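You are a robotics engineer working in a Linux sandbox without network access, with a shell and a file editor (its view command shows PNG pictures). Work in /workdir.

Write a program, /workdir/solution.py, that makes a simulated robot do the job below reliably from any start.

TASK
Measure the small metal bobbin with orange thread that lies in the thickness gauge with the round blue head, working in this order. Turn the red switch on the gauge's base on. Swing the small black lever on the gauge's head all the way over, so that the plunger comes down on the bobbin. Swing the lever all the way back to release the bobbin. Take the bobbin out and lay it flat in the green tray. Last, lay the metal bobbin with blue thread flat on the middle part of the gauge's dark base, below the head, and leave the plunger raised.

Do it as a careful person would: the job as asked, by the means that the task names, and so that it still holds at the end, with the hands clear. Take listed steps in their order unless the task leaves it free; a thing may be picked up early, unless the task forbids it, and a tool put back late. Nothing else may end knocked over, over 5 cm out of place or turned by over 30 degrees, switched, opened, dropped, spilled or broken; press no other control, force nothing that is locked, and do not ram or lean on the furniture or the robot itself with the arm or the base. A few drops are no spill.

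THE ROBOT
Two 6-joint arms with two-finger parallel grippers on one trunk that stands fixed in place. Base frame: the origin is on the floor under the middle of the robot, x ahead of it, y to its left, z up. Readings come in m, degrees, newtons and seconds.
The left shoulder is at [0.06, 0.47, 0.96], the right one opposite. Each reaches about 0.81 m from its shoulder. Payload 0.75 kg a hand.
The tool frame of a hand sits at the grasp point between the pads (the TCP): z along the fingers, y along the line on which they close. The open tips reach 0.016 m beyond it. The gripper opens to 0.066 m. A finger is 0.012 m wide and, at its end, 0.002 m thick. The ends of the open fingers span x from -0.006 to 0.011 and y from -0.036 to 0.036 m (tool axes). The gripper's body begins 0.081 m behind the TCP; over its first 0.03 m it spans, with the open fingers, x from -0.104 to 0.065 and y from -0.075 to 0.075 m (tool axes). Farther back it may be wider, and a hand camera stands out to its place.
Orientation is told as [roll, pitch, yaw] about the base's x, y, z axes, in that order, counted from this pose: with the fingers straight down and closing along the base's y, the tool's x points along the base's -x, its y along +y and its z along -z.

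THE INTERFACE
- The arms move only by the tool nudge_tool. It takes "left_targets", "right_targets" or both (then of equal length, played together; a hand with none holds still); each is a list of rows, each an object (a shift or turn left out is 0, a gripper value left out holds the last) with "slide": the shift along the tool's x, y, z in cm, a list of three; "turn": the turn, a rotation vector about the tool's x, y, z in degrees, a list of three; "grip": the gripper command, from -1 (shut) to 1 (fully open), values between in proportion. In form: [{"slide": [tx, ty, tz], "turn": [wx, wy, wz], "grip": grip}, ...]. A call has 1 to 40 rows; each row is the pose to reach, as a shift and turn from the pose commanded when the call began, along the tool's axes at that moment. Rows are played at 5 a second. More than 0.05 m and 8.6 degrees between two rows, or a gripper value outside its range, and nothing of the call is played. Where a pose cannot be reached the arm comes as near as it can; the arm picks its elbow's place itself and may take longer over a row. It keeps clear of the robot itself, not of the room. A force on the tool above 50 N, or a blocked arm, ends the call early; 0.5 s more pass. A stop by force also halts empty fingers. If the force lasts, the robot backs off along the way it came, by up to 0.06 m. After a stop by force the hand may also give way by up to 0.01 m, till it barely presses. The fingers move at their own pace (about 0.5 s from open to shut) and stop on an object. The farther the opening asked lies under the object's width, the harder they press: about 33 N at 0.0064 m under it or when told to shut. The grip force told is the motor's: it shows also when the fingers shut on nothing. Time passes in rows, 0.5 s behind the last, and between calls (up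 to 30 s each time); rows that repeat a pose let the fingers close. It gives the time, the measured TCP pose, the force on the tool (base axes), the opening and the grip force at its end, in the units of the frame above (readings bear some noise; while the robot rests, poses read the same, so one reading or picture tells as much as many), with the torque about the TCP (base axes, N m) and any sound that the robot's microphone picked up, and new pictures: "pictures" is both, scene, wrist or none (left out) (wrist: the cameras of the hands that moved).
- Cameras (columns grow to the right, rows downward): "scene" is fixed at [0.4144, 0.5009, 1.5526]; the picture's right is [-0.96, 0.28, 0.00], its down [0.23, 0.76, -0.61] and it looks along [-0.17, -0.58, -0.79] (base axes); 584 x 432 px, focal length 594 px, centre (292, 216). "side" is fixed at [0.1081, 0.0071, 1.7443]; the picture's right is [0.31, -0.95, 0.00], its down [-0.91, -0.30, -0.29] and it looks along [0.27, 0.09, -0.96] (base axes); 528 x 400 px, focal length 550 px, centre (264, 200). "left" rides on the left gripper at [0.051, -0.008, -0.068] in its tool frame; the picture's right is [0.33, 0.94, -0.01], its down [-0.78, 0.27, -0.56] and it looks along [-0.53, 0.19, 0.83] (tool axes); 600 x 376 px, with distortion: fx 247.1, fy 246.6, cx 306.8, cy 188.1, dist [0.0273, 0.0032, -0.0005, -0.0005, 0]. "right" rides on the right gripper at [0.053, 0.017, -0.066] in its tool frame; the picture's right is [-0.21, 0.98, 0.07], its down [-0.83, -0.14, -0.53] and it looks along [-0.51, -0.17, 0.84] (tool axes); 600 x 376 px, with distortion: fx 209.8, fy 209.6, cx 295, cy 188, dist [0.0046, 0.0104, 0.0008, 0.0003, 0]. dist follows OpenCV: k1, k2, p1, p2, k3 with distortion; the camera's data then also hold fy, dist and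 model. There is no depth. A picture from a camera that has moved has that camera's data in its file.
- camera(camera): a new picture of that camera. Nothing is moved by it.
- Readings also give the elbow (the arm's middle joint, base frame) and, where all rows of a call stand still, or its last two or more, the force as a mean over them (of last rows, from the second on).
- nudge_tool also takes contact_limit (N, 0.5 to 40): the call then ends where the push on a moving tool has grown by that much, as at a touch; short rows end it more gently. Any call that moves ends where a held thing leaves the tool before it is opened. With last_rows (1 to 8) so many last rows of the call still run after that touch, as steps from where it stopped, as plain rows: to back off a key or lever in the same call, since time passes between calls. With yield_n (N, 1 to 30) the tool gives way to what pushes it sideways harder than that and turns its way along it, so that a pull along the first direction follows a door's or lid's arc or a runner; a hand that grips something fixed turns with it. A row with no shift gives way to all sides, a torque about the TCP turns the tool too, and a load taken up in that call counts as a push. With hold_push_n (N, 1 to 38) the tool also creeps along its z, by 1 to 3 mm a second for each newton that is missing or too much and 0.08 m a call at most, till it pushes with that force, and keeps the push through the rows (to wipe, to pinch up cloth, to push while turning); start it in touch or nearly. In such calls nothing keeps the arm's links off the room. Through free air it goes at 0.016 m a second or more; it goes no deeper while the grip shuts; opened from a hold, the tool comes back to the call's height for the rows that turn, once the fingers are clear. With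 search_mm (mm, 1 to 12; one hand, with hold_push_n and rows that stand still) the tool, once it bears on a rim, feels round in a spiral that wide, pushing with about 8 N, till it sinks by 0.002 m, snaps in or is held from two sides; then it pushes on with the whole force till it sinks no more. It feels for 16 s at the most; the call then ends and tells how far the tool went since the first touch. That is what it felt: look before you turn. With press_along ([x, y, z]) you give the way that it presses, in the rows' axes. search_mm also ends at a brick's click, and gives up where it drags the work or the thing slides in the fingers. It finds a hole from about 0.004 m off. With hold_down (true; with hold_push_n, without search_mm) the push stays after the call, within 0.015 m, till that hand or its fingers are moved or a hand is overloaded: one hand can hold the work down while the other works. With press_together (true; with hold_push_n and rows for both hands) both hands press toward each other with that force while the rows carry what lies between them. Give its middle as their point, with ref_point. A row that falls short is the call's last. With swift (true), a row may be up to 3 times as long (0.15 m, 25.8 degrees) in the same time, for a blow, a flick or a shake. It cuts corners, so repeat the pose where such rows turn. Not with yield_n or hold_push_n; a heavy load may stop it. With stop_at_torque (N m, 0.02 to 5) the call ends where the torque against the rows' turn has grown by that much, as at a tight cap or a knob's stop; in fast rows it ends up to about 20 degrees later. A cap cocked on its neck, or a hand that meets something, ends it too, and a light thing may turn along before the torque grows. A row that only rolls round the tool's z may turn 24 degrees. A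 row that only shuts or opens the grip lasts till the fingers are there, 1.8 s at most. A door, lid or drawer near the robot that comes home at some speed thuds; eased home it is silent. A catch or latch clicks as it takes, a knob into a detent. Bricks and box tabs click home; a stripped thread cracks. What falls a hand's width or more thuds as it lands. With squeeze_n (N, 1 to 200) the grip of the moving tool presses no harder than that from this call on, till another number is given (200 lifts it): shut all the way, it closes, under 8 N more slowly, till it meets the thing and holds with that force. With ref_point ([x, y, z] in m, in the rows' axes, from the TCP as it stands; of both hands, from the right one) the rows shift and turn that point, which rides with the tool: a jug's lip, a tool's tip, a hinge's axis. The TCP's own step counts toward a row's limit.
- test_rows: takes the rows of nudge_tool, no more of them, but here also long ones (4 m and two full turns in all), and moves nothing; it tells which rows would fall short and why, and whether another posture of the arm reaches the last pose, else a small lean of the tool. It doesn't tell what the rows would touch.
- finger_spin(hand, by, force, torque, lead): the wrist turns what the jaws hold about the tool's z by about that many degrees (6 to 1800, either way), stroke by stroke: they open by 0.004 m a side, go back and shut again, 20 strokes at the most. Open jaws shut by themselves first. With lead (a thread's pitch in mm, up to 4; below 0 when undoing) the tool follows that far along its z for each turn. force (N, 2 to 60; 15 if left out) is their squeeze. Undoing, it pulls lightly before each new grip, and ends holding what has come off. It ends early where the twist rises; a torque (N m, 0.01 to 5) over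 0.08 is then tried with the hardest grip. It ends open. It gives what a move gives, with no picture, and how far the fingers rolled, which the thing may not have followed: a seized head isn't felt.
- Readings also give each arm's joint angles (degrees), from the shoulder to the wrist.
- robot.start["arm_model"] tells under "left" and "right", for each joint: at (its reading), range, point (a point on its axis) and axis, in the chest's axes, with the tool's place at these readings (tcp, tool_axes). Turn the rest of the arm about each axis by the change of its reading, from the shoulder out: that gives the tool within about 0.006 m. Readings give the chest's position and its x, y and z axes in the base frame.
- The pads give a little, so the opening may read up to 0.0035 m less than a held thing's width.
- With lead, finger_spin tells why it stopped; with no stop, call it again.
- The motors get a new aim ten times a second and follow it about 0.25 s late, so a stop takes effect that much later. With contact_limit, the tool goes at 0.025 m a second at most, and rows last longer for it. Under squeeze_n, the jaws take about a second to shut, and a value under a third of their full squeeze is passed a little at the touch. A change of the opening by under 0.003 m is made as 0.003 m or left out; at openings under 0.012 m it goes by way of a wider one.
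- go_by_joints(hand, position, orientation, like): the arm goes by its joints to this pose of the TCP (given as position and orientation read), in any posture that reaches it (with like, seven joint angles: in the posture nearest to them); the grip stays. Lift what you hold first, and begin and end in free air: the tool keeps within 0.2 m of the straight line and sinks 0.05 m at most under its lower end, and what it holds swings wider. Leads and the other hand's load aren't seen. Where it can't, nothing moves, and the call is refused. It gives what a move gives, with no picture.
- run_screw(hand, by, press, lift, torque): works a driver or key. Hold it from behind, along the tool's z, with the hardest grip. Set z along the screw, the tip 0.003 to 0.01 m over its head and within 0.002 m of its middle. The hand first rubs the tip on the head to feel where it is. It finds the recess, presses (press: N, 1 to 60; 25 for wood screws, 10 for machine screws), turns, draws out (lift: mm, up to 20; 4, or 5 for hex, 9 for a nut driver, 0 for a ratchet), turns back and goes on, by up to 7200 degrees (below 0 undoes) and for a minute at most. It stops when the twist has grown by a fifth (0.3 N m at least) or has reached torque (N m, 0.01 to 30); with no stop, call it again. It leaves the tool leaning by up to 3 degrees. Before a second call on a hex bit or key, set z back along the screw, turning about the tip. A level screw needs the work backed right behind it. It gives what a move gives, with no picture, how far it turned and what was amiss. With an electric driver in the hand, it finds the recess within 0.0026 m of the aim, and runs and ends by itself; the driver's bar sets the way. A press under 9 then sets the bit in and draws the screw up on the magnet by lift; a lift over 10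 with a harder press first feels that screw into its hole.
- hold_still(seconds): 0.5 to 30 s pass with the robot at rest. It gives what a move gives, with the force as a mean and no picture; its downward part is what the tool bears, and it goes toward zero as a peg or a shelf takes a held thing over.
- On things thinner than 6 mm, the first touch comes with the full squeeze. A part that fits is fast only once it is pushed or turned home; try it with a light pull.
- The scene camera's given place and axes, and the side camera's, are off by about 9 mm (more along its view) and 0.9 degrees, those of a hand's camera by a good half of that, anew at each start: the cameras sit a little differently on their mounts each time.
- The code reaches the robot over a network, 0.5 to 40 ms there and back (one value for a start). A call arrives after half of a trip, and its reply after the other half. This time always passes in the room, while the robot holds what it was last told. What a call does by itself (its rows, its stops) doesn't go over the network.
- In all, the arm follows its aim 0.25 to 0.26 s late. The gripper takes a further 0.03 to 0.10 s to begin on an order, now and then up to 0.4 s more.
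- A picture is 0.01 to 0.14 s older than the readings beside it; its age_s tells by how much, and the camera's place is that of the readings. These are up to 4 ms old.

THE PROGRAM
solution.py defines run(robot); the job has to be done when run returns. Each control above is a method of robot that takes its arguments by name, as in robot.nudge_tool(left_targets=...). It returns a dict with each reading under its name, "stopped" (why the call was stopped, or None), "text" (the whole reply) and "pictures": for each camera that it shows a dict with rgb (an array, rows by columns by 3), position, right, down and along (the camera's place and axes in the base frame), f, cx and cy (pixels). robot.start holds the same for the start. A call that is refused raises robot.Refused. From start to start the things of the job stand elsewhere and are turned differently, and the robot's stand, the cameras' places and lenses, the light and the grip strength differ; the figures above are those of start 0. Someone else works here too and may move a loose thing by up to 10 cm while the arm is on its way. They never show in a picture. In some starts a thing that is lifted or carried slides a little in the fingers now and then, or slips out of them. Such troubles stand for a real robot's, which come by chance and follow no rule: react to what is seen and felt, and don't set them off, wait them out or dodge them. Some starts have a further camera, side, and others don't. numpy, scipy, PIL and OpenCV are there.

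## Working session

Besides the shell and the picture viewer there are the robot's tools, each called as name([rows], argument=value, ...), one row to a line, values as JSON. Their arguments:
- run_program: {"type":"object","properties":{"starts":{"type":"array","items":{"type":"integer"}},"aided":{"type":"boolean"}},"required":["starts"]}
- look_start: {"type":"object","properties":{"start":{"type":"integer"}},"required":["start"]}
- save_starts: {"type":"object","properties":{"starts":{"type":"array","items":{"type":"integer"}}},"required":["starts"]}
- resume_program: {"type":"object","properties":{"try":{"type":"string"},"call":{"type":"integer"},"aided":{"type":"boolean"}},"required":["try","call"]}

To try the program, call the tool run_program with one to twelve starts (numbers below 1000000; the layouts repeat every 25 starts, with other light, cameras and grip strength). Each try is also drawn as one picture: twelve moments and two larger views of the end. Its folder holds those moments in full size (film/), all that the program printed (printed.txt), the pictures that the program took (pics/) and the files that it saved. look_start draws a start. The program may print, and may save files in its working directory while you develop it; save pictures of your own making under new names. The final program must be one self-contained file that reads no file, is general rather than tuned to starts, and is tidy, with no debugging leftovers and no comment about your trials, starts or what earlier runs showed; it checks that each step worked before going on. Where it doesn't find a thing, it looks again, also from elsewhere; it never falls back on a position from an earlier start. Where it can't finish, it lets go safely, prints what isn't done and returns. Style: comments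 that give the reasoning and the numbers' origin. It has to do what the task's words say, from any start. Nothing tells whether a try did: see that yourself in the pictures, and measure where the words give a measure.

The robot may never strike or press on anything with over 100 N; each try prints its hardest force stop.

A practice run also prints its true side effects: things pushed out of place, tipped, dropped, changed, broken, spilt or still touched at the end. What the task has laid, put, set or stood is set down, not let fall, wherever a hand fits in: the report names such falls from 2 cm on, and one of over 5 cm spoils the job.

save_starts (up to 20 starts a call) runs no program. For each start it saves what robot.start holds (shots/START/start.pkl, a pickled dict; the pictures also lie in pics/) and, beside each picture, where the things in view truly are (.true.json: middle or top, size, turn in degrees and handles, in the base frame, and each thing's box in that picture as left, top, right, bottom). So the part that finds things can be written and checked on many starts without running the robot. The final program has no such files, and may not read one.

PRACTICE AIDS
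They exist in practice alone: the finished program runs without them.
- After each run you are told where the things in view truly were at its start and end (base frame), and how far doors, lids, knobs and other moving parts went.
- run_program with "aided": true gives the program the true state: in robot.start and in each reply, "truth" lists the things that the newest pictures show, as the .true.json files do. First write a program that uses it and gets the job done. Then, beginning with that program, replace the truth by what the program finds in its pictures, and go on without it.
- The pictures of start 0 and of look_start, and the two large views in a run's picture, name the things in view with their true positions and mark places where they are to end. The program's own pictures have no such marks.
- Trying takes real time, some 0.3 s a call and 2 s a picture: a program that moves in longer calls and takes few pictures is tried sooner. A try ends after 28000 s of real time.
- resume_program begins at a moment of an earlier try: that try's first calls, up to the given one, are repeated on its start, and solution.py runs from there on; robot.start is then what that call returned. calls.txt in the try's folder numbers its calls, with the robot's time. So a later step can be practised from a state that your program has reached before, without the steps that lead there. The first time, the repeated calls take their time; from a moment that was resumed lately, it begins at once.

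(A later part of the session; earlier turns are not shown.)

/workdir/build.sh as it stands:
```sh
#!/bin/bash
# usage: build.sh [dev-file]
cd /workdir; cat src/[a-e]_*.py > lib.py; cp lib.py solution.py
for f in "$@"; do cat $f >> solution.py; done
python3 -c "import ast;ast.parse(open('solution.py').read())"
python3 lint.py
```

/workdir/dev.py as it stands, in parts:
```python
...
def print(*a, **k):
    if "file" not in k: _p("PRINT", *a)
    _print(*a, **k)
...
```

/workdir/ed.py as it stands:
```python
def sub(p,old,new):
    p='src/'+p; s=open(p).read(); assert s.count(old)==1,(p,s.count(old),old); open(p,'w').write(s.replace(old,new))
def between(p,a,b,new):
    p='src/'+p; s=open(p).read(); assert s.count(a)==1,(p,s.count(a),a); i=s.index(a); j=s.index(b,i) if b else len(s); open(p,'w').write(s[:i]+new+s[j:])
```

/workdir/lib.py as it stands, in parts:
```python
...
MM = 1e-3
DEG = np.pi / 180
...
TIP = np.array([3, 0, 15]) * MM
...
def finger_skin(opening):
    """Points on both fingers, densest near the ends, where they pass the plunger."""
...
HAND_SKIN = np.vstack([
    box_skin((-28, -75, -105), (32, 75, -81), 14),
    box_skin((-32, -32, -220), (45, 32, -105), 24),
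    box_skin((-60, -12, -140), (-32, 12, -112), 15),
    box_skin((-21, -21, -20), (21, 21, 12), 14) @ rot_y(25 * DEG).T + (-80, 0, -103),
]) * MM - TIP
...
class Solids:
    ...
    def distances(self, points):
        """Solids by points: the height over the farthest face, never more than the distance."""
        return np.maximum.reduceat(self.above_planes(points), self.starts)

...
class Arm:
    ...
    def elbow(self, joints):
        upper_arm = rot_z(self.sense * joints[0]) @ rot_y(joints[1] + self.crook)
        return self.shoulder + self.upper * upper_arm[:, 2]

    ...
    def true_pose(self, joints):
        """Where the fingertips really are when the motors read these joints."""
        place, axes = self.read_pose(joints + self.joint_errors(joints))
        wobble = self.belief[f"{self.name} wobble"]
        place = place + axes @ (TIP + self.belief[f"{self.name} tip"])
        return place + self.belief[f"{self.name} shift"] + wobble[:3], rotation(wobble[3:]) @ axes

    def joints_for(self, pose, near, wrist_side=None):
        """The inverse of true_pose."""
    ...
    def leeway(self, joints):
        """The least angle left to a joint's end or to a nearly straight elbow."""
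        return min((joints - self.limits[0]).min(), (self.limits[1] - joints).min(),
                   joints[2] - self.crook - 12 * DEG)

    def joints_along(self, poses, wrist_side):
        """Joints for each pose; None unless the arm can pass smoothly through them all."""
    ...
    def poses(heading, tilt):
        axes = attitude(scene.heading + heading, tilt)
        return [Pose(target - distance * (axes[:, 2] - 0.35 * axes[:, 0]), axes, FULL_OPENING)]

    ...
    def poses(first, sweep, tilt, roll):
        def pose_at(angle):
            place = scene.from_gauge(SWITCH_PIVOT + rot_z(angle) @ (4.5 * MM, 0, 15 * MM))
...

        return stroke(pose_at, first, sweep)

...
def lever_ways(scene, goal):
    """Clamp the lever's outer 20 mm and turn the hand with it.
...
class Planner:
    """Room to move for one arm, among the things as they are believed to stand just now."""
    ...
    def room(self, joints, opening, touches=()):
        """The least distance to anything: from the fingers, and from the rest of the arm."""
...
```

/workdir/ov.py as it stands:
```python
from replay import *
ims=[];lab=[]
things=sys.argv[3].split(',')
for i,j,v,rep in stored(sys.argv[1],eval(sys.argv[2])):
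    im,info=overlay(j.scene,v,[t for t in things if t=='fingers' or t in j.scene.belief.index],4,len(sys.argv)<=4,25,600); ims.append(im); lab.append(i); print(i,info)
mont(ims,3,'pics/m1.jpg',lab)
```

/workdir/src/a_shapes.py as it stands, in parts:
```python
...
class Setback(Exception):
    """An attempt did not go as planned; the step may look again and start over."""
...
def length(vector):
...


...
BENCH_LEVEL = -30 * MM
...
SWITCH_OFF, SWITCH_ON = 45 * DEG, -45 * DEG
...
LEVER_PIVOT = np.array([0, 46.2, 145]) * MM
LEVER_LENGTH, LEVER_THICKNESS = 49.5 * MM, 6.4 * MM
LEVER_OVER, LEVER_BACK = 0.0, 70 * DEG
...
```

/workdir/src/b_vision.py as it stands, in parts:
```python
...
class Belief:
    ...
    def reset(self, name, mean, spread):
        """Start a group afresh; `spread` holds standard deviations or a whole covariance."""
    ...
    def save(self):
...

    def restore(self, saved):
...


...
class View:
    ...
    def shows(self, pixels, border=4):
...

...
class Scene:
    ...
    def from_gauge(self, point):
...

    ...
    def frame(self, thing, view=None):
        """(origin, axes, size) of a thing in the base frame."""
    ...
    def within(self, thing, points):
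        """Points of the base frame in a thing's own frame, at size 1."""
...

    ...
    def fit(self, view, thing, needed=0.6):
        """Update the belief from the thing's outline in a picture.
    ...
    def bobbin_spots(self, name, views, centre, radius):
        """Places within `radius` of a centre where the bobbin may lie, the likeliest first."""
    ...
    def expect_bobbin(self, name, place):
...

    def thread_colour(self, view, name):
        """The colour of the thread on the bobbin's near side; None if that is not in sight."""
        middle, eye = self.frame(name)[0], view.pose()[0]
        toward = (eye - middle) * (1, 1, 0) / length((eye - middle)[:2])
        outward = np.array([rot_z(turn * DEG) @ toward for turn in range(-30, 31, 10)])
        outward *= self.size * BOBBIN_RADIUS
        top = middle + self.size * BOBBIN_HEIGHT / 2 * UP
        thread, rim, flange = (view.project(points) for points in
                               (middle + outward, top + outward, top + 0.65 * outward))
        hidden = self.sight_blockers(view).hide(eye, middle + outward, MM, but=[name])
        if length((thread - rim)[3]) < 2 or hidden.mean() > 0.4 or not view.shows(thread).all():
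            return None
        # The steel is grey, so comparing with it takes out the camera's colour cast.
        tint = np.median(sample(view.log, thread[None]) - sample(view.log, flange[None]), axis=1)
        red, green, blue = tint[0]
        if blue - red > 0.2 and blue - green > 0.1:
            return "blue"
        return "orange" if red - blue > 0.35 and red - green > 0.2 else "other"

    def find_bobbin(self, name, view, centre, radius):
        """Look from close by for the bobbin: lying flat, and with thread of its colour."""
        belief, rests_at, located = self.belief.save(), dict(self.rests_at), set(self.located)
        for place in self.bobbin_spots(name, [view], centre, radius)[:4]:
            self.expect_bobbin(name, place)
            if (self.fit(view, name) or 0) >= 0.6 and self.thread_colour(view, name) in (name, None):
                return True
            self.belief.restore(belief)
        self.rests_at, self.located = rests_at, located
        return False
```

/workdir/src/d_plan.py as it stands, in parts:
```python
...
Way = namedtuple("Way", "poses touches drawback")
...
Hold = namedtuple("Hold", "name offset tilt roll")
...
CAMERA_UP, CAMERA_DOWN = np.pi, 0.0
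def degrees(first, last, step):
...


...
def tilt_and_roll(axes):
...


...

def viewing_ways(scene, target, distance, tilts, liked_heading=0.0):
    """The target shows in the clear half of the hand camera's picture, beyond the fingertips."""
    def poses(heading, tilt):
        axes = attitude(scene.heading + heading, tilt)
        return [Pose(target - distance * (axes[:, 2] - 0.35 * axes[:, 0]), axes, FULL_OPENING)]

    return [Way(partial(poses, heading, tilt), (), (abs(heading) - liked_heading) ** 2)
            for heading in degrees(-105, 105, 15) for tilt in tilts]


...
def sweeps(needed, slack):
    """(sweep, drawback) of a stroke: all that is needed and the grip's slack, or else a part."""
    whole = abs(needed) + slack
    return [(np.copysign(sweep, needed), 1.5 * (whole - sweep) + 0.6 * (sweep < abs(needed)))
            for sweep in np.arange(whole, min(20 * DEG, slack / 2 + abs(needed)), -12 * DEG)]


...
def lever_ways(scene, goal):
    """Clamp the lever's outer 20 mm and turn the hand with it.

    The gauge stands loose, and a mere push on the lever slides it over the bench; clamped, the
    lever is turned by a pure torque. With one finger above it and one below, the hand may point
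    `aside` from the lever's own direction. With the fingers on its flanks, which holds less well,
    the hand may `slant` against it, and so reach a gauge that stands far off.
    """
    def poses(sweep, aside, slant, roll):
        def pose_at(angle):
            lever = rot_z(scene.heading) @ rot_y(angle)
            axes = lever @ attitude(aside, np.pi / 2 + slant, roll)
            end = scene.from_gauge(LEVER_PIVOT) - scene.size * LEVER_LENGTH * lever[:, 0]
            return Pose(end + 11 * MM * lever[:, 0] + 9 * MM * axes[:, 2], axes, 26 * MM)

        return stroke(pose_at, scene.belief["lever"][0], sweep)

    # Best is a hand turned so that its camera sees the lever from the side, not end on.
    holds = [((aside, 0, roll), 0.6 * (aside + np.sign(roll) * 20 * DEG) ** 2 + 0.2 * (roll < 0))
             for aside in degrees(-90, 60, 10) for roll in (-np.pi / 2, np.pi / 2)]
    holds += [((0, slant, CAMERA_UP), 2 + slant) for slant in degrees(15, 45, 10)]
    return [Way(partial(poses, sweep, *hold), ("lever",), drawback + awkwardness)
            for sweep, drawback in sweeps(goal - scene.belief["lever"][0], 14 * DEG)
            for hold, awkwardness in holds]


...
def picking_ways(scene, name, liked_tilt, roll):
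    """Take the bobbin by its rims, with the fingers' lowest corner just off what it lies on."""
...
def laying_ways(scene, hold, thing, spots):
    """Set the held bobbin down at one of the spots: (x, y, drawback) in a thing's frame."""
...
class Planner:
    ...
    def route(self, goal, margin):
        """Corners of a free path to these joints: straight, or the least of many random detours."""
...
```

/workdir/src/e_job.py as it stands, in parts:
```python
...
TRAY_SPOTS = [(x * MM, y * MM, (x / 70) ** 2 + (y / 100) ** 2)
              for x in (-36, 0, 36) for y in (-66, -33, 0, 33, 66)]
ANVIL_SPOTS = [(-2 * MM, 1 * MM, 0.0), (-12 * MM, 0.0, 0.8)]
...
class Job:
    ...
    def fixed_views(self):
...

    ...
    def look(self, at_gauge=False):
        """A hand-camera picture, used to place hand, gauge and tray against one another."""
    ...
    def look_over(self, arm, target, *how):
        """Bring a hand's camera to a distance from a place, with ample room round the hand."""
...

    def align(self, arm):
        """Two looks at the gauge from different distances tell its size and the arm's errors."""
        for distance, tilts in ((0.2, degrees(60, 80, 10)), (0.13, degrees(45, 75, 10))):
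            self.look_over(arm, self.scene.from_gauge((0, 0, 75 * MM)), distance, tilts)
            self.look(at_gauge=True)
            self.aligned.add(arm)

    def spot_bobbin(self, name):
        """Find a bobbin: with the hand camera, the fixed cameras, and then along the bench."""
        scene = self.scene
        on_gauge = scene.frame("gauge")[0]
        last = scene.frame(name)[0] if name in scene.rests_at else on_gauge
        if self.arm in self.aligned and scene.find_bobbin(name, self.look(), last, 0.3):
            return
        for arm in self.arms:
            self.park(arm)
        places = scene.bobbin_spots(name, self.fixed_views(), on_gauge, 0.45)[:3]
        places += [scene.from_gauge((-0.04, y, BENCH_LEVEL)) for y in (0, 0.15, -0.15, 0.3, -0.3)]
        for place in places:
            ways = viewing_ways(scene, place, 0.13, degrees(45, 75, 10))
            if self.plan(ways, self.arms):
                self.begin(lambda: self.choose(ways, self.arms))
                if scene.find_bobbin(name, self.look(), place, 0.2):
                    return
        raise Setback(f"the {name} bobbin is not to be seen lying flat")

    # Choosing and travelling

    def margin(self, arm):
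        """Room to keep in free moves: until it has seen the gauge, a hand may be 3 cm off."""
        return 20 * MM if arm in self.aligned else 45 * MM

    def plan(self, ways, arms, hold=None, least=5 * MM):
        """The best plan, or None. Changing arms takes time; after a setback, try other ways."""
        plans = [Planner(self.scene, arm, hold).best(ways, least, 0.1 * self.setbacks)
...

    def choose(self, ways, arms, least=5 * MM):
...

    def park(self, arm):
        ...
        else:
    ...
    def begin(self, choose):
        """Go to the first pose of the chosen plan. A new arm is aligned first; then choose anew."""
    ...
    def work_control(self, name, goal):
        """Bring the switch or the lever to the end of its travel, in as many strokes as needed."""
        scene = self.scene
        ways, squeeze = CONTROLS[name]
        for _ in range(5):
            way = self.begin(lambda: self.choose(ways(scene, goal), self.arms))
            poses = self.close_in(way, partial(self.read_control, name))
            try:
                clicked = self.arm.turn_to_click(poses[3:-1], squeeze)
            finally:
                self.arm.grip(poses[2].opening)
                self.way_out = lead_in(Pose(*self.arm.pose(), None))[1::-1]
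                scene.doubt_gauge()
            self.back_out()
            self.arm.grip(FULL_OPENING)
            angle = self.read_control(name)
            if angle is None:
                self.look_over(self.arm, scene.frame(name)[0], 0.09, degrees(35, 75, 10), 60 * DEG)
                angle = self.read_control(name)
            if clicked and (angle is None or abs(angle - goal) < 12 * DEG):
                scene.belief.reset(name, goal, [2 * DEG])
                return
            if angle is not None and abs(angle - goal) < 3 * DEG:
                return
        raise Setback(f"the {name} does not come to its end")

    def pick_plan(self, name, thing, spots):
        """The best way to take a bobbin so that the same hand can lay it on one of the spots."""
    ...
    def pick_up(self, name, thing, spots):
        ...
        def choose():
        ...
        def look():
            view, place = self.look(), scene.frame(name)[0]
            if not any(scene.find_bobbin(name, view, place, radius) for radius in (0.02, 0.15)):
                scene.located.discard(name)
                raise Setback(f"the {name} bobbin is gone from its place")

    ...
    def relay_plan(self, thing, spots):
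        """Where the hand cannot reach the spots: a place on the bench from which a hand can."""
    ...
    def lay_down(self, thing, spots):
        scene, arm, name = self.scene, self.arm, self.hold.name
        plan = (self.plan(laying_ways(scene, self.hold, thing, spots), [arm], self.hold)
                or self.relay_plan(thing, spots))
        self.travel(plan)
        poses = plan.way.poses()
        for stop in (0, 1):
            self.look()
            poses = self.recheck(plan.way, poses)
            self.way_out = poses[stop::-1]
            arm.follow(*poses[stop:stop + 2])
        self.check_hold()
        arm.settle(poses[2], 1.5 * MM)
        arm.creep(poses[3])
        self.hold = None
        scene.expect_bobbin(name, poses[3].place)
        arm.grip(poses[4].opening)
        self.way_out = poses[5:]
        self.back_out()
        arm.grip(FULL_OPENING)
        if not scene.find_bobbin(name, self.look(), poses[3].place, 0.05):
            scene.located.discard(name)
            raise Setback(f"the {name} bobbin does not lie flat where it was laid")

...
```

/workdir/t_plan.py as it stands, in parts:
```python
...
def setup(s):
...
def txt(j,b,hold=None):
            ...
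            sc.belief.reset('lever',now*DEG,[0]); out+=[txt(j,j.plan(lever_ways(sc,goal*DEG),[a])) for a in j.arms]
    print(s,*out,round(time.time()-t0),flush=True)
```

```bash
cd /workdir && grep -v -e "follow err" -e swing -e "  grip" runs/009_start5/dev.txt | head -90 | cut -c1-200
```

```text
[2] find_gauge True [417.6  -9.4 868.6   3.2 105. ]
[2] find_tray True [ 441.7 -212.2  166.4]
[2] PLAN right viewing_ways 3.8 [ 0. 80.] q [ 95.  22.  93. -80.  87. -65.]
[8] look ['g0.97', 't0.84'] tip [-175.3   -6.8  169.4] corr [ 0.8 -6.6 -3. ] k 1.0505
[8] PLAN right viewing_ways 4.4 [ 0. 75.] q [ 86.  24.  92. -82.  76. -64.]
[10] look ['g0.99', 't1.00'] tip [-108.5   -1.6  147.7] corr [ 0.3 -1.1  0.1] k 1.0498
[10] PLAN right switch_ways 2.4 [ 30. -74.  52. 180.] q [ 65.   7. 122. -86.  24. -75.]
[12] look ['g0.96', 't0.77'] tip [-74.1 -67.8  61.4] corr [-0.8 -0.3  0.3] k 1.0507
[12] switch 43.4 [45.0]
[14] look ['g0.91', 't0.69'] tip [-42.9 -49.8  34.4] corr [-0.4 -0.6 -0.1] k 1.051
[14] switch 42.2 [45.0]
[44] TEXT nudge_tool None ['heard: click']
[44] TURN 3:18 6:21 10:25 14:28 17:32 21:36 24:39 28:42 31:46 35:50 39:54 42:56 46:60 49:64 53:67 56:71 60:75 63:78 67:81 70:85 74:89* ([88.6, 70.0], ([0.0, 0.0, 0.0], 0.0))
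[48] look ['g0.91', 't0.84'] tip [-65.5  -1.9  60.6] corr [ 1.6 -0.8  0.2] k 1.0504
[48] switch -46.4 [-43.599999999999994]
[48] PLAN right lever_ways 4.0 [-84.  30.   0. -90.] q [ 55.  21.  56.   3.  69. -44.]
[51] look ['g0.93', 't0.00'] tip [-35.5  12.7 235.6] corr [-1.3  0.2 -0.4] k 1.0509
[51] lever 70.3 [70.0] [0.0204]
[53] look ['g0.86', 't0.00'] tip [-17.2  34.1 200.6] corr [ 0.3 -0.3  0.2] k 1.0506
[53] lever 70.5 [70.0] [0.0204]
[77] TEXT nudge_tool None ['heard: click']
[78] TURN 3:68 7:67 10:65 13:62 17:59 21:55 25:50 29:45 32:40 36:36 39:33 43:29 46:26 50:22 54:17 58:13 62:9 65:6 69:2* 72:-0* ([89.5, -0.0], ([-2.0, 1.0, 0.0], -1.0))
[82] look ['g0.97', 't0.00'] tip [-96.6  10.  141.4] corr [ 0.6 -1.6 -0.5] k 1.0504
[82] lever 0.2 [-0.0] [0.0092]
[82] PLAN right lever_ways 3.9 [ 72.  30.   0. -90.] q [  79.   18.  116. -127.   61.   55.]
[84] look ['g0.93', 't0.00'] tip [-97.   12.2 143.9] corr [0.1 0.1 0.1] k 1.0505
[84] lever 0.1 [-0.0] [0.0092]
[86] look ['g0.97', 't0.00'] tip [-58.   36.6 145.7] corr [ 0.2 -0.2 -0.1] k 1.0507
[86] lever 0.2 [-0.0] [0.0092]
[113] TEXT nudge_tool None ['heard: click']
[114] TURN 3:2 6:3 10:6 13:9 17:14 22:20 25:24 29:28 32:31 35:35 40:39 44:43 48:47 52:51 56:55 60:60 63:63 67:67* 70:70* ([89.8, 70.0], ([-2.0, 1.0, 0.0], -1.0))
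[118] look ['g0.89', 't0.00'] tip [-34.   11.9 243.2] corr [-0.2  1.1  0.2] k 1.0504
[118] lever 70.4 [70.0] [0.0207]
[119] look ['g0.89', 't0.00'] tip [-34.  12. 243.] corr [-0.2 -0.   0. ] k 1.0506
[119] bobbin orange 0.3 False
[123] PLAN right viewing_ways 4.1 [ 0. 45.] q [ 88.  40.  57. -47.  81. -89.]
[127] look ['g0.99', 't0.00'] tip [-163.7   84.2   95.7] corr [-0.6 -1.   0. ] k 1.0509
[127] bobbin orange 0.2 (array([-105.4,   83.5,  -25.4]), None)
[127] PLAN right picking_ways 5.9 [ 0. 32.] q [ 82.  44.  56. -34.  76. -94.]
[129] look ['g0.00', 't0.00'] tip [-144.    83.7   37.8] corr [0. 0. 0.] k 1.0509
[129] bobbin orange 0.02 (array([-105.5,   83.4,  -25.4]), None)
[131] look ['g0.00', 't0.00'] tip [-119.6   84.    -1.6] corr [-0.  0.  0.] k 1.0505
[131] bobbin orange 0.02 (array([-105.9,   83.5,  -25.4]), None)
[137] PLAN right laying_ways 3.9 [  0.    0.  -45.   31.9] q [ 50.  25.  90. -36.  70. -74.]
[140] look ['g0.95', 't0.88'] tip [  12.2 -191.5   29.8] corr [1.7 0.2 1.1] k 1.0492
[142] look ['g1.00', 't0.73'] tip [  15.7 -193.6    1.9] corr [ 0.1 -0.1  0. ] k 1.0492
[150] look ['g0.60', 't0.61'] tip [ -11.9 -167.    42. ] corr [ 0.  -0.2 -0.2] k 1.0491
[150] bobbin orange 0.05 (array([  14.7, -193.5,  -21.4]), None)
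[151] look ['g0.61', 't0.74'] tip [ -11.8 -167.    41.8] corr [-0. -0. -0.] k 1.0491
[151] bobbin blue 0.3 False
[155] PLAN right viewing_ways 4.2 [ 0. 75.] q [ 86.  33.  92. -84.  76. -55.]
[158] look ['g0.90', 't0.59'] tip [-109.5    7.8   80.7] corr [-0.5 -0.3 -0.2] k 1.0493
[158] bobbin blue 0.2 False
[158] PLAN right viewing_ways 4.4 [ 0. 75.] q [ 76.  34.  92. -89.  68. -57.]
[160] look ['g0.94', 't0.71'] tip [-32.8  -6.7  81.8] corr [-0.   0.4 -0.1] k 1.0493
[160] bobbin blue 0.2 False
[160] PLAN right viewing_ways 4.4 [ 0. 65.] q [ 85.  20. 102. -75.  70. -61.]
[162] look ['g0.88', 't0.75'] tip [-118.4  -35.8   98.4] corr [ 0.1 -0.1 -0.6] k 1.049
[162] bobbin blue 0.2 False
[162] PLAN right viewing_ways 4.4 [ 0. 65.] q [ 88.  30.  95. -74.  72. -58.]
[164] look ['g0.79', 't0.94'] tip [-133.4   -1.5   60.4] corr [ 0.2 -0.3  0.2] k 1.0494
[164] bobbin blue 0.2 False
[164] PLAN right viewing_ways 4.3 [15. 65.] q [ 88.  44.  68. -74.  63. -75.]
[166] look ['g0.98', 't0.00'] tip [-132.7  126.3   61.1] corr [-0.4  0.  -0. ] k 1.0495
[166] bobbin blue 0.2 False
[166] PLAN right viewing_ways 4.3 [ 0. 55.] q [ 78.   2. 128. -71.  58. -60.]
[169] look ['g0.78', 't0.80'] tip [-118.  -149.6   74.4] corr [ 0.1 -0.1  0.2] k 1.0493
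[169] bobbin blue 0.2 False
[169] PLAN left viewing_ways 3.7 [ 0. 80.] q [ 95.  33.  75. -78.  94. -70.]
[175] look ['g0.93', 't0.76'] tip [-171.4    3.3  169.5] corr [ 4.9  3.6 -3.1] k 1.0493
[175] PLAN left viewing_ways 4.4 [ 0. 75.] q [ 87.  33.  77. -77.  85. -74.]
[177] look ['g0.97', 't0.79'] tip [-109.     0.3  147.2] corr [ 0.1  0.5 -0. ] k 1.0493
[177] PLAN left viewing_ways 4.3 [ 0. 65.] q [ 90.  -9. 154. -74.  71. -39.]
[180] look ['g0.96', 't0.00'] tip [-134.1  301.6   61.9] corr [0.1 1.5 1.1] k 1.0488
[180] bobbin blue 0.2 False
[180] PLAN right viewing_ways 3.8 [ 0. 45.] q [ 50. -26. 145. -56.  40. -96.]
[185] look ['g0.88', 't0.79'] tip [ -95.5 -299.7   89. ] corr [ 0.1 -0.1 -0. ] k 1.0486
[185] bobbin blue 0.2 False
[185] PRINT Starting the step over: the blue bobbin is not to be seen lying flat.
[186] look ['g0.92', 't0.73'] tip [ -95.5 -299.7   89. ] corr [ 0.  -0.1 -0. ] k 1.0485
[186] bobbin blue 0.3 False
[190] PLAN right viewing_ways 4.2 [ 0. 65.] q [ 83.  29.  89. -73.  70. -67.]
[193] look ['g0.95', 't0.79'] tip [-94.8   7.9  99.6] corr [-0.1  0.1 -0.3] k 1.0486
[193] bobbin blue 0.2 False
[193] PLAN right viewing_ways 4.4 [-15.  55.] q [ 81.  29.  77. -57.  83. -74.]
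[195] look ['g0.92', 't0.69'] tip [-99.4 -16.4 112.9] corr [-0.1  0.3  0.1] k 1.0486
[195] bobbin blue 0.2 False
[195] PLAN right viewing_ways 4.3 [-15.  55.] q [ 84.  39.  69. -57.  85. -72.]
[197] look ['g0.95', 't0.92'] tip [-115.1   19.1   74.9] corr [-0.  -0.3  0. ] k 1.0487
[197] bobbin blue 0.2 False
```

```bash
cd /workdir && cat > /tmp/t.py <<'E'
import sys; sys.path.insert(0,'/workdir')
from t_plan import *
j=setup(11); sc=j.scene; a=j.arms[1]; pl=Planner(sc,a)
for w in lever_ways(sc,0):
    if w.poses.args[2] and abs(w.poses.args[0])<.7:
        P=w.poses(); Q=[a.joints_for(p,a.joints,1) for p in P]
        print(np.array(w.poses.args)/DEG,np.array([a.leeway(q) for q in Q])/DEG,Q[0]/DEG,Q[-2]/DEG,np.array([pl.room(q,p.opening,w.touches) for q,p in zip(Q,P)]).min(0)/MM)
E
python3 /tmp/t.py; python3 ov.py '009_start5' '[119,127,129,150,158,160]' gauge nocrop
```

```text
[-36.   0.  15. 180.] [ 2.  2.  2.  5. 17. 51. 52.] [ -1.  20.  54.   4.  71. 173.] [ -1.  13. 101. 124.   8.  53.] [ 6. 65.]
[-36.   0.  25. 180.] [ 4.  4.  4. 13. 56. 15. 15.] [ -1.  10.  75.   7.  50. 171.] [ -2.  15. 106. 160.  23.  17.] [ 5. 64.]
[-36.   0.  35. 180.] [10. 10.  9. 50. 19.  7.  8.] [ -2.   4.  90.  12.  31. 165.] [ -2.  18. 109. 168.  38.  10.] [ 5. 64.]
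[-36.   0.  45. 180.] [32. 32. 30. 26.  9.  4.  4.] [ -2.   1. 103.  34.  14. 143.] [ -2.  23. 109. 171.  54.   7.] [ 5. 66.]
[-24.   0.  15. 180.] [ 2.  2.  2.  5. 17. 18.] [ -1.  20.  54.   4.  71. 173.] [ -1.  14.  90.  20.  18. 158.] [ 6. 65.]
[-24.   0.  25. 180.] [ 4.  4.  4. 13. 56. 62.] [ -1.  10.  75.   7.  50. 171.] [-1. 14. 97. 88.  7. 89.] [ 5. 64.]
[-24.   0.  35. 180.] [10. 10.  9. 50. 19. 19.] [ -2.   4.  90.  12.  31. 165.] [ -1.  15. 103. 156.  18.  22.] [ 5. 64.]
[-24.   0.  45. 180.] [32. 32. 30. 26.  9.  9.] [ -2.   1. 103.  34.  14. 143.] [ -1.  18. 106. 166.  34.  11.] [ 5. 66.]
119 {'display': (25, 0.76), 'head': (46, 0.98)}
127 {'base': (80, 1.0)}
129 {}
150 {'base': (49, 0.59)}
158 {'base': (71, 0.87)}
160 {'base': (47, 0.96), 'head': (99, 0.92)}
```

View /workdir/pics/m1.jpg

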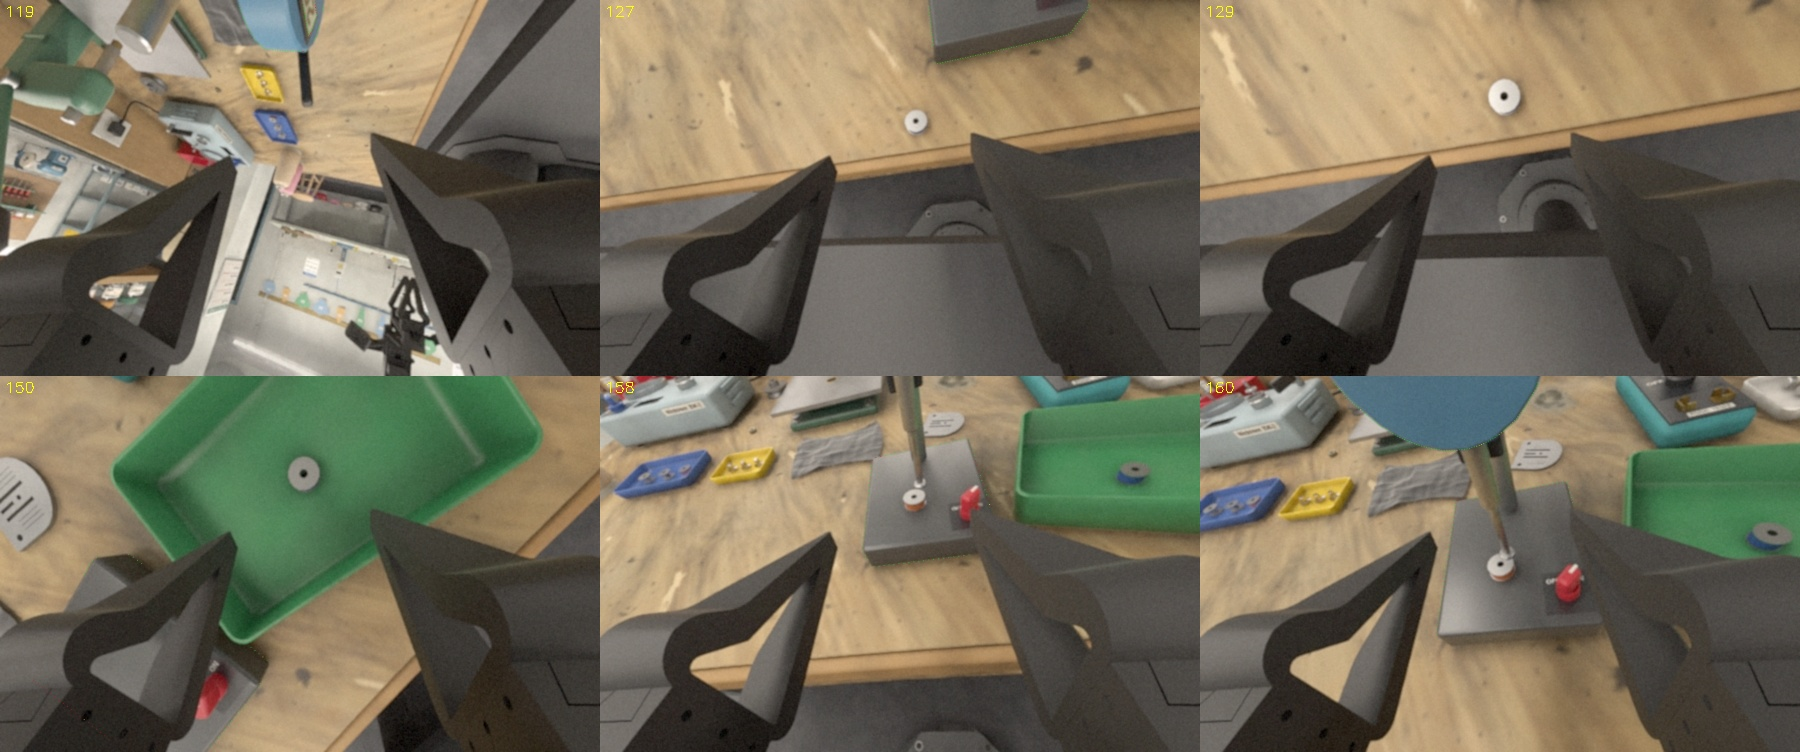

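```bash
cd /workdir && python3 - <<'E'
from ed import *
P='d_plan.py'
sub(P,"[((0, slant, CAMERA_UP), 2 + slant) for slant in degrees(15, 45, 10)]","[((0, slant, roll), 2 + slant)\n              for slant in degrees(10, 45, 5) for roll in (CAMERA_UP, CAMERA_DOWN)]")
sub(P,'[0], 14 * DEG)','[0], 10 * DEG)')
sub(P,"min(20 * DEG, slack / 2 + abs(needed)), -12 * DEG)","min(16 * DEG, abs(needed) + DEG), -8 * DEG)")
sub(P,'''    return [Way(partial(poses, heading, tilt), (), (abs(heading) - liked_heading) ** 2)
            for heading in degrees(-105, 105, 15) for tilt in tilts]''','''    return [Way(partial(poses, heading, tilt), (),
                0.6 * (abs(heading) - liked_heading) ** 2 + 5 * (tilt - liked_tilt) ** 2)
            for heading in degrees(-105, 105, 15) for tilt in degrees(35, 85, 10)]''')
sub(P,"distance, tilts, liked_heading","distance, liked_tilt, liked_heading")
sub('a_shapes.py',"LEVER_LENGTH, LEVER_THICKNESS = 49.5 * MM, 6.4 * MM","LEVER_LENGTH = 49.5 * MM")
V='b_vision.py'
between(V,"    def find_bobbin(",None,'''    def find_bobbin(self, name, view, centre, radius):
        """Look from close by for the bobbin: lying flat, and with thread of its colour.

        From straight above the thread is hidden; that will do only where the bobbin was just seen.
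        """
        belief, rests_at, located = self.belief.save(), dict(self.rests_at), set(self.located)
        for place in self.bobbin_spots(name, [view], centre, radius)[:4]:
            known = name in located and length((place - centre)[:2]) < 25 * MM
            self.expect_bobbin(name, place)
            if (self.fit(view, name) or 0) >= 0.6:
                colour = self.thread_colour(view, name)
                if colour == name or (known and colour is None):
                    return True
            self.belief.restore(belief)
        self.rests_at, self.located = rests_at, located - {name}
        return False
''')
sub(V,'''red - green > 0.2 else "other"''','''red - green > 0.2 else None''')
sub(V,"None if that is not in sight.\"\"\"\n        middle, eye","None if it cannot be told.\"\"\"\n        middle, eye")
J='e_job.py'
sub(J,'''        for distance, tilts in ((0.2, degrees(60, 80, 10)), (0.13, degrees(45, 75, 10))):
            self.look_over(arm, self.scene.from_gauge((0, 0, 75 * MM)), distance, tilts)''','''        for distance in (0.2, 0.13):
            self.look_over(arm, self.scene.from_gauge((0, 0, 75 * MM)), distance, 70 * DEG)''')
sub(J,"0.09, degrees(35, 75, 10), 60 * DEG)","0.09, 55 * DEG, 60 * DEG)")
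between(J,"    def spot_bobbin(","    # Choosing",'''    def likely_places(self, name):
        """Where a bobbin was last, where the fixed cameras see one, and then all along the bench."""
        scene = self.scene
        if name in scene.rests_at:
            yield scene.frame(name)[0]
        elif name == "orange":
            yield scene.frame("gauge")[0]
        for arm in self.arms:
            self.park(arm)
        yield from scene.bobbin_spots(name, self.fixed_views(), scene.frame("gauge")[0], 0.45)[:3]
        for y in (0, 0.15, -0.15, 0.3, -0.3):
            yield scene.from_gauge((-0.04, y, BENCH_LEVEL))

    def spot_bobbin(self, name):
        """Find a bobbin with a hand's camera, looking aslant so that its thread shows."""
        for place in self.likely_places(name):
            ways = viewing_ways(self.scene, place, 0.11, 75 * DEG)
            if self.plan(ways, self.arms, least=15 * MM):
                self.begin(lambda: self.choose(ways, self.arms, least=15 * MM))
                if self.scene.find_bobbin(name, self.look(), place, 0.2):
                    return
        raise Setback(f"the {name} bobbin is not to be seen lying flat")

''')
sub(J,'''            view, place = self.look(), scene.frame(name)[0]
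            if not any(scene.find_bobbin(name, view, place, radius) for radius in (0.02, 0.15)):
                scene.located.discard(name)
''','''            if not scene.find_bobbin(name, self.look(), scene.frame(name)[0], 25 * MM):
''')
sub(J,'''poses[3].place, 0.05):
            scene.located.discard(name)
''','''poses[3].place, 25 * MM):
''')
s=open('t_plan.py').read()
s=s.replace("    print(s,*out",'''    if 'B' in sys.argv[2]:
        sc.belief.reset('switch',SWITCH_ON,[0])
        for n,thing,spots in (('orange','tray',TRAY_SPOTS),('blue','gauge',ANVIL_SPOTS)):
          for leg in range(2):
            p=j.pick_plan(n,thing,spots) or j.plan([w for r in (CAMERA_UP,CAMERA_DOWN) for w in picking_ways(sc,n,40*DEG,r)],j.arms); out.append(n[0].upper()+txt(j,p))
            if not p: break
            P=p.way.poses(); j.arm=p.arm; p.arm.joints=p.arm.joints_along(P,np.sign(p.joints[4]))[-1]
            j.hold=h=Hold(n,P[3].axes.T@(sc.frame(n)[0]-P[3].place)*(1,0,1),*tilt_and_roll(P[3].axes)); sc.located.discard(n)
            l=j.plan(laying_ways(sc,h,thing,spots),[j.arm],h); direct=l is not None
            if not l:
                try: l=j.relay_plan(thing,spots)
                except Setback: pass
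            out.append(('>' if direct else 'RELAY')+txt(j,l,h)); j.hold=None
            if l:
                try:
                    C=Planner(sc,j.arm,h).route(l.joints,.012); Q=np.vstack([np.linspace(a,b,20) for a,b in zip([j.arm.joints]+C,C)]); T=sc.within('gauge',np.array([j.arm.true_pose(q)[0] for q in Q])); out.append(f'z{T[:,2].max()*1000:.0f}x{T[:,0].min()*1000:.0f}'+'FLIP'*bool(Q[0,4]*Q[-1,4]<0))
                except Setback: out.append('NOROUTE')
                sc.expect_bobbin(n,l.way.poses()[3].place)
            if direct or not l: break
    print(s,*out''')
open('t_plan.py','w').write(s)
E
./build.sh dev.py; ./par.sh t_plan.py L | sed -n '11,12p'; ./par.sh t_plan.py B
```

```text
unused [] long [753, 769, 1496, 1559, 1808, 1809]
10 - - l2.7[64,-30,0,90]r10/66l20 - 1
11 - r-0.6[-24,0,10,0]r5/65l10 - r2.5[56,-30,0,90]r12/65l30 1
0 Or3.6[0,52]r3/7l11 >r3.5[0,0,-30,40]r2/22l23 z40x-71 Bl4.5[60,40]r39/18l23 >l3.1[0,0,0,52]r3/11l18 z37x-108 15
1 Or4.0[0,56]r4/11l46 >r2.9[0,0,-105,40]r3/22l40 z41x-58 Br5.6[10,40]r74/18l32 >r3.0[0,0,-30,52]r4/9l37 z34x-70 16
2 Or3.5[0,52]r3/8l9 >r3.5[0,0,0,40]r3/17l32 z39x-64 Bl4.7[10,48]r103/19l32 >l3.3[0,0,-15,56]r4/9l17 z37x-98 14
3 Or3.3[0,52]r3/7l6 >r3.4[0,0,-15,40]r3/22l32 z40x-65 Br5.1[60,40]r17/18l12 >r2.3[0,0,0,52]r3/10l6 z37x-87 13
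4 Ol1.9[-90,56]r5/5l31 RELAY- Bl3.3[-130,40]r27/18l36 RELAY- 215
5 Or4.2[0,56]r4/12l29 >r3.4[0,0,-30,40]r3/22l43 z41x-58 Br5.5[10,32]r43/21l25 >r2.6[0,0,-15,52]r2/11l24 z33x-111 15
6 Or3.6[0,56]r4/12l7 >r3.2[0,0,-75,40]r3/22l16 z34x-73 Br5.5[30,52]r81/18l7 >r3.2[-1,0,0,52]r5/18l10 z32x-126 13
7 Or2.9[0,56]r3/7l10 >r3.4[0,0,-30,44]r3/18l34 z40x-64 Br4.2[40,36]r14/16l13 >r1.9[-1,0,0,52]r2/11l13 z37x-87 15
8 Ol2.2[-10,52]r4/8l10 RELAYl3.2[-6,-6,-30,52]r52/14l8 z35x-113 Or5.1[-10,40]r49/31l24 >r3.9[0,0,-45,36]r4/22l21 z37x-110 Bl5.4[10,52]r87/36l28 >l3.5[0,0,-15,56]r5/10l12 z35x-134 26
9 Or3.6[0,52]r3/10l9 >r3.4[0,0,-30,40]r3/20l36 z40x-77 Br5.1[30,48]r58/17l5 >r3.2[0,0,0,52]r3/12l10 z37x-113 14
10 Ol3.4[0,60]r4/17l23 >l2.9[0,0,0,44]r3/19l12 z38x-62FLIP Bl5.0[-30,40]r53/18l21 >l2.4[0,0,-30,56]r2/9l21 z37x-57 9
11 Or3.9[-40,52]r4/12l31 >r3.2[0,-2,-45,40]r3/21l25 z57x-66 Br5.8[-30,40]r88/18l39 >r3.4[0,0,-45,48]r5/8l29 z32x-76 9
12 Or3.3[-20,52]r3/8l19 >r3.0[0,-2,-60,36]r3/20l16 z59x-62 Br5.7[0,40]r48/18l12 >r2.8[0,0,-30,52]r3/9l17 z37x-58 11
13 Ol2.1[-90,56]r5/8l23 RELAYl3.1[-1,9,-105,36]r4/28l31 z36x-14 Or3.9[10,32]r7/17l17 >r3.5[0,0,-15,24]r3/18l47 z74x-100 Bl3.4[-90,40]r62/18l37 >l2.1[0,0,-90,56]r2/5l22 z37x-44 44
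14 Or3.6[0,56]r4/11l7 >r3.2[0,0,-75,40]r3/22l18 z41x-78 Bl4.5[10,40]r107/18l39 >l3.1[0,0,-15,52]r4/9l18 z34x-68 12
15 Or3.9[0,56]r4/11l46 >r3.4[0,0,-45,40]r3/18l49 z42x-59 Br5.6[10,40]r73/18l24 >r2.9[0,0,-15,56]r3/13l42 z34x-60 16
16 Ol3.5[-30,56]r3/9l30 >l2.9[0,0,0,40]r3/22l23 z114x-57FLIP Bl5.6[-20,40]r64/18l32 >l2.6[0,0,-30,56]r2/10l31 z36x-60 12
17 Or3.8[0,56]r4/12l8 >r3.0[0,2,-60,40]r3/21l33 z32x-64 Bl4.7[10,40]r64/18l46 >l3.5[0,0,0,52]r4/14l44 z32x-72 16
18 Ol2.3[0,56]r3/8l29 RELAYl3.4[-1,-9,-15,36]r28/24l16 z36x-64 Or5.1[0,40]r14/18l20 >r3.9[0,0,-15,36]r3/30l33 z39x-9 Bl4.5[70,40]r24/18l26 >l2.8[0,0,0,52]r3/8l31 z37x-104 31
19 Or3.0[-40,56]r3/8l7 >r3.0[0,0,-60,40]r3/22l36 NOROUTE Br4.4[-30,24]r13/17l13 RELAYr3.6[-3,6,-45,24]r27/33l5 z34x-64 Br4.3[-30,20]r19/21l13 RELAYr3.6[-3,6,-45,24]r27/33l5 z34x-64 23
20 Or4.2[0,56]r4/12l30 >r3.2[0,-2,-60,40]r3/21l36 z35x-63 Bl4.4[-30,36]r5/27l25 >l2.8[0,0,-15,52]r3/11l17 z33x-57 15
21 Or4.0[0,56]r4/11l17 >r3.0[0,0,-15,40]r2/21l50 z35x-57 Bl4.6[10,40]r103/18l45 >l3.1[0,0,-15,56]r3/13l23 z33x-58 15
22 Or3.8[-30,52]r3/13l40 >r2.9[0,0,0,36]r3/30l32 z67x-76FLIP Br5.9[-20,40]r110/18l39 >r3.2[0,0,-30,52]r3/14l40 z36x-57 15
23 Or3.6[0,52]r3/10l7 >r3.4[0,0,-60,40]r3/22l23 z41x-74 Bl4.5[10,40]r84/18l33 >l3.0[0,0,0,52]r3/10l15 z37x-68 14
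24 Or3.0[0,56]r3/8l5 >r3.3[0,0,-15,40]r3/22l28 z44x-65 Bl4.4[40,40]r64/18l24 >l3.0[0,0,0,52]r3/11l14 z37x-119 13
```

```bash
cd /workdir && cat > /tmp/t.py <<'E'
import sys; sys.path.insert(0,'/workdir')
from t_plan import *
def why(pl,q,opening,touches):
    a=pl.arm; place,axes=a.true_pose(q); wrist=place-(a.hand+TIP[2])*axes[:,2]; out=[]
    for nm,pts,off in (('fing',place+np.vstack([finger_skin(round(opening,3)),pl.load])@axes.T,0),('hand',place+HAND_SKIN@axes.T,0),('cam',place+pl.body[len(HAND_SKIN):]@axes.T,0),('fore',np.linspace(wrist,a.elbow(q),8),.045)):
        d=(pl.solids.distances(pts)-off).min(1)+(nm=='fing')*np.isin(pl.solids.names,touches); out.append((round(d.min()*1000),nm,str(pl.solids.names[d.argmin()])))
    return out
if __name__=='__main__':
  for s in (4,29,13,38,19,7,0,25):
    j=setup(s); sc=j.scene; sc.belief.reset('switch',SWITCH_ON,[0])
    for a in j.arms:
        pl=Planner(sc,a); print(s,a.name,a.given_mount[0]*1000)
        if s in(4,13,19):
          for w in picking_ways(sc,'orange',50*DEG,CAMERA_UP):
            h,t=np.array(w.poses.args)/DEG
            if abs(h)<1 and 50<t<58:
                P=w.poses(); Q=[a.joints_for(p,a.joints,1) for p in P]; W=[why(pl,q,p.opening,w.touches) for q,p in zip(Q,P)]
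                print('  ',round(t),Q[2]/DEG,[min((*x[k],i) for i,x in enumerate(W)) for k in range(4)])
E
cp /tmp/t.py t_why.py; python3 t_why.py
```

```text
4 left [ 52. -18. -65.]
   52 [ 71.  41. 102. -78.  49. -48.] [(3, 'fing', 'shoe', 3), (-34, 'hand', 'deck', 6), (4, 'cam', 'head', 4), (16, 'fore', 'deck', 2)]
   56 [ 72.  43. 102. -83.  52. -44.] [(3, 'fing', 'shoe', 3), (-36, 'hand', 'deck', 6), (11, 'cam', 'head', 2), (4, 'fore', 'deck', 2)]
4 right [ 50.   8. -65.]
   52 [ 76.  62.  56. -59.  63. -74.] [(3, 'fing', 'shoe', 3), (-34, 'hand', 'deck', 6), (5, 'cam', 'head', 4), (16, 'fore', 'deck', 2)]
   56 [ 76.  63.  56. -64.  64. -70.] [(3, 'fing', 'shoe', 3), (-36, 'hand', 'deck', 6), (12, 'cam', 'head', 2), (4, 'fore', 'deck', 2)]
29 left [ 53. -13. -67.]
29 right [ 56.  11. -67.]
13 left [ 48. -12. -67.]
   52 [ 79.  59.  61. -60.  61. -74.] [(3, 'fing', 'shoe', 3), (-36, 'hand', 'deck', 1), (10, 'cam', 'head', 2), (27, 'fore', 'deck', 2)]
   56 [ 79.  60.  61. -65.  62. -70.] [(3, 'fing', 'shoe', 3), (-36, 'hand', 'deck', 0), (16, 'cam', 'head', 2), (15, 'fore', 'deck', 2)]
13 right [ 48.  16. -69.]
   52 [ 75.  39. 104. -72.  54. -47.] [(3, 'fing', 'shoe', 3), (-36, 'hand', 'deck', 1), (11, 'cam', 'head', 2), (27, 'fore', 'deck', 2)]
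   56 [ 76.  41. 104. -76.  57. -43.] [(3, 'fing', 'shoe', 3), (-36, 'hand', 'deck', 0), (17, 'cam', 'head', 2), (15, 'fore', 'deck', 2)]
38 left [ 49. -12. -70.]
38 right [ 48.   6. -64.]
19 left [ 52. -18. -66.]
   52 [ 74.  67.  48. -59.  57. -83.] [(3, 'fing', 'shoe', 3), (-26, 'hand', 'deck', 0), (5, 'cam', 'head', 4), (10, 'fore', 'deck', 2)]
   56 [ 74.  67.  49. -65.  58. -78.] [(3, 'fing', 'shoe', 3), (-25, 'hand', 'deck', 0), (11, 'cam', 'head', 2), (-2, 'fore', 'deck', 2)]
19 right [ 56.   8. -70.]
   52 [ 68.  42. 102. -76.  52. -47.] [(3, 'fing', 'shoe', 3), (-26, 'hand', 'deck', 0), (7, 'cam', 'head', 2), (10, 'fore', 'deck', 2)]
   56 [ 69.  44. 102. -80.  55. -42.] [(3, 'fing', 'shoe', 3), (-25, 'hand', 'deck', 0), (13, 'cam', 'head', 2), (-2, 'fore', 'deck', 2)]
7 left [ 50. -13. -64.]
7 right [ 47.  11. -68.]
0 left [ 51.  -6. -69.]
0 right [ 54.  17. -67.]
25 left [ 54. -12. -65.]
25 right [ 48.  16. -69.]
```

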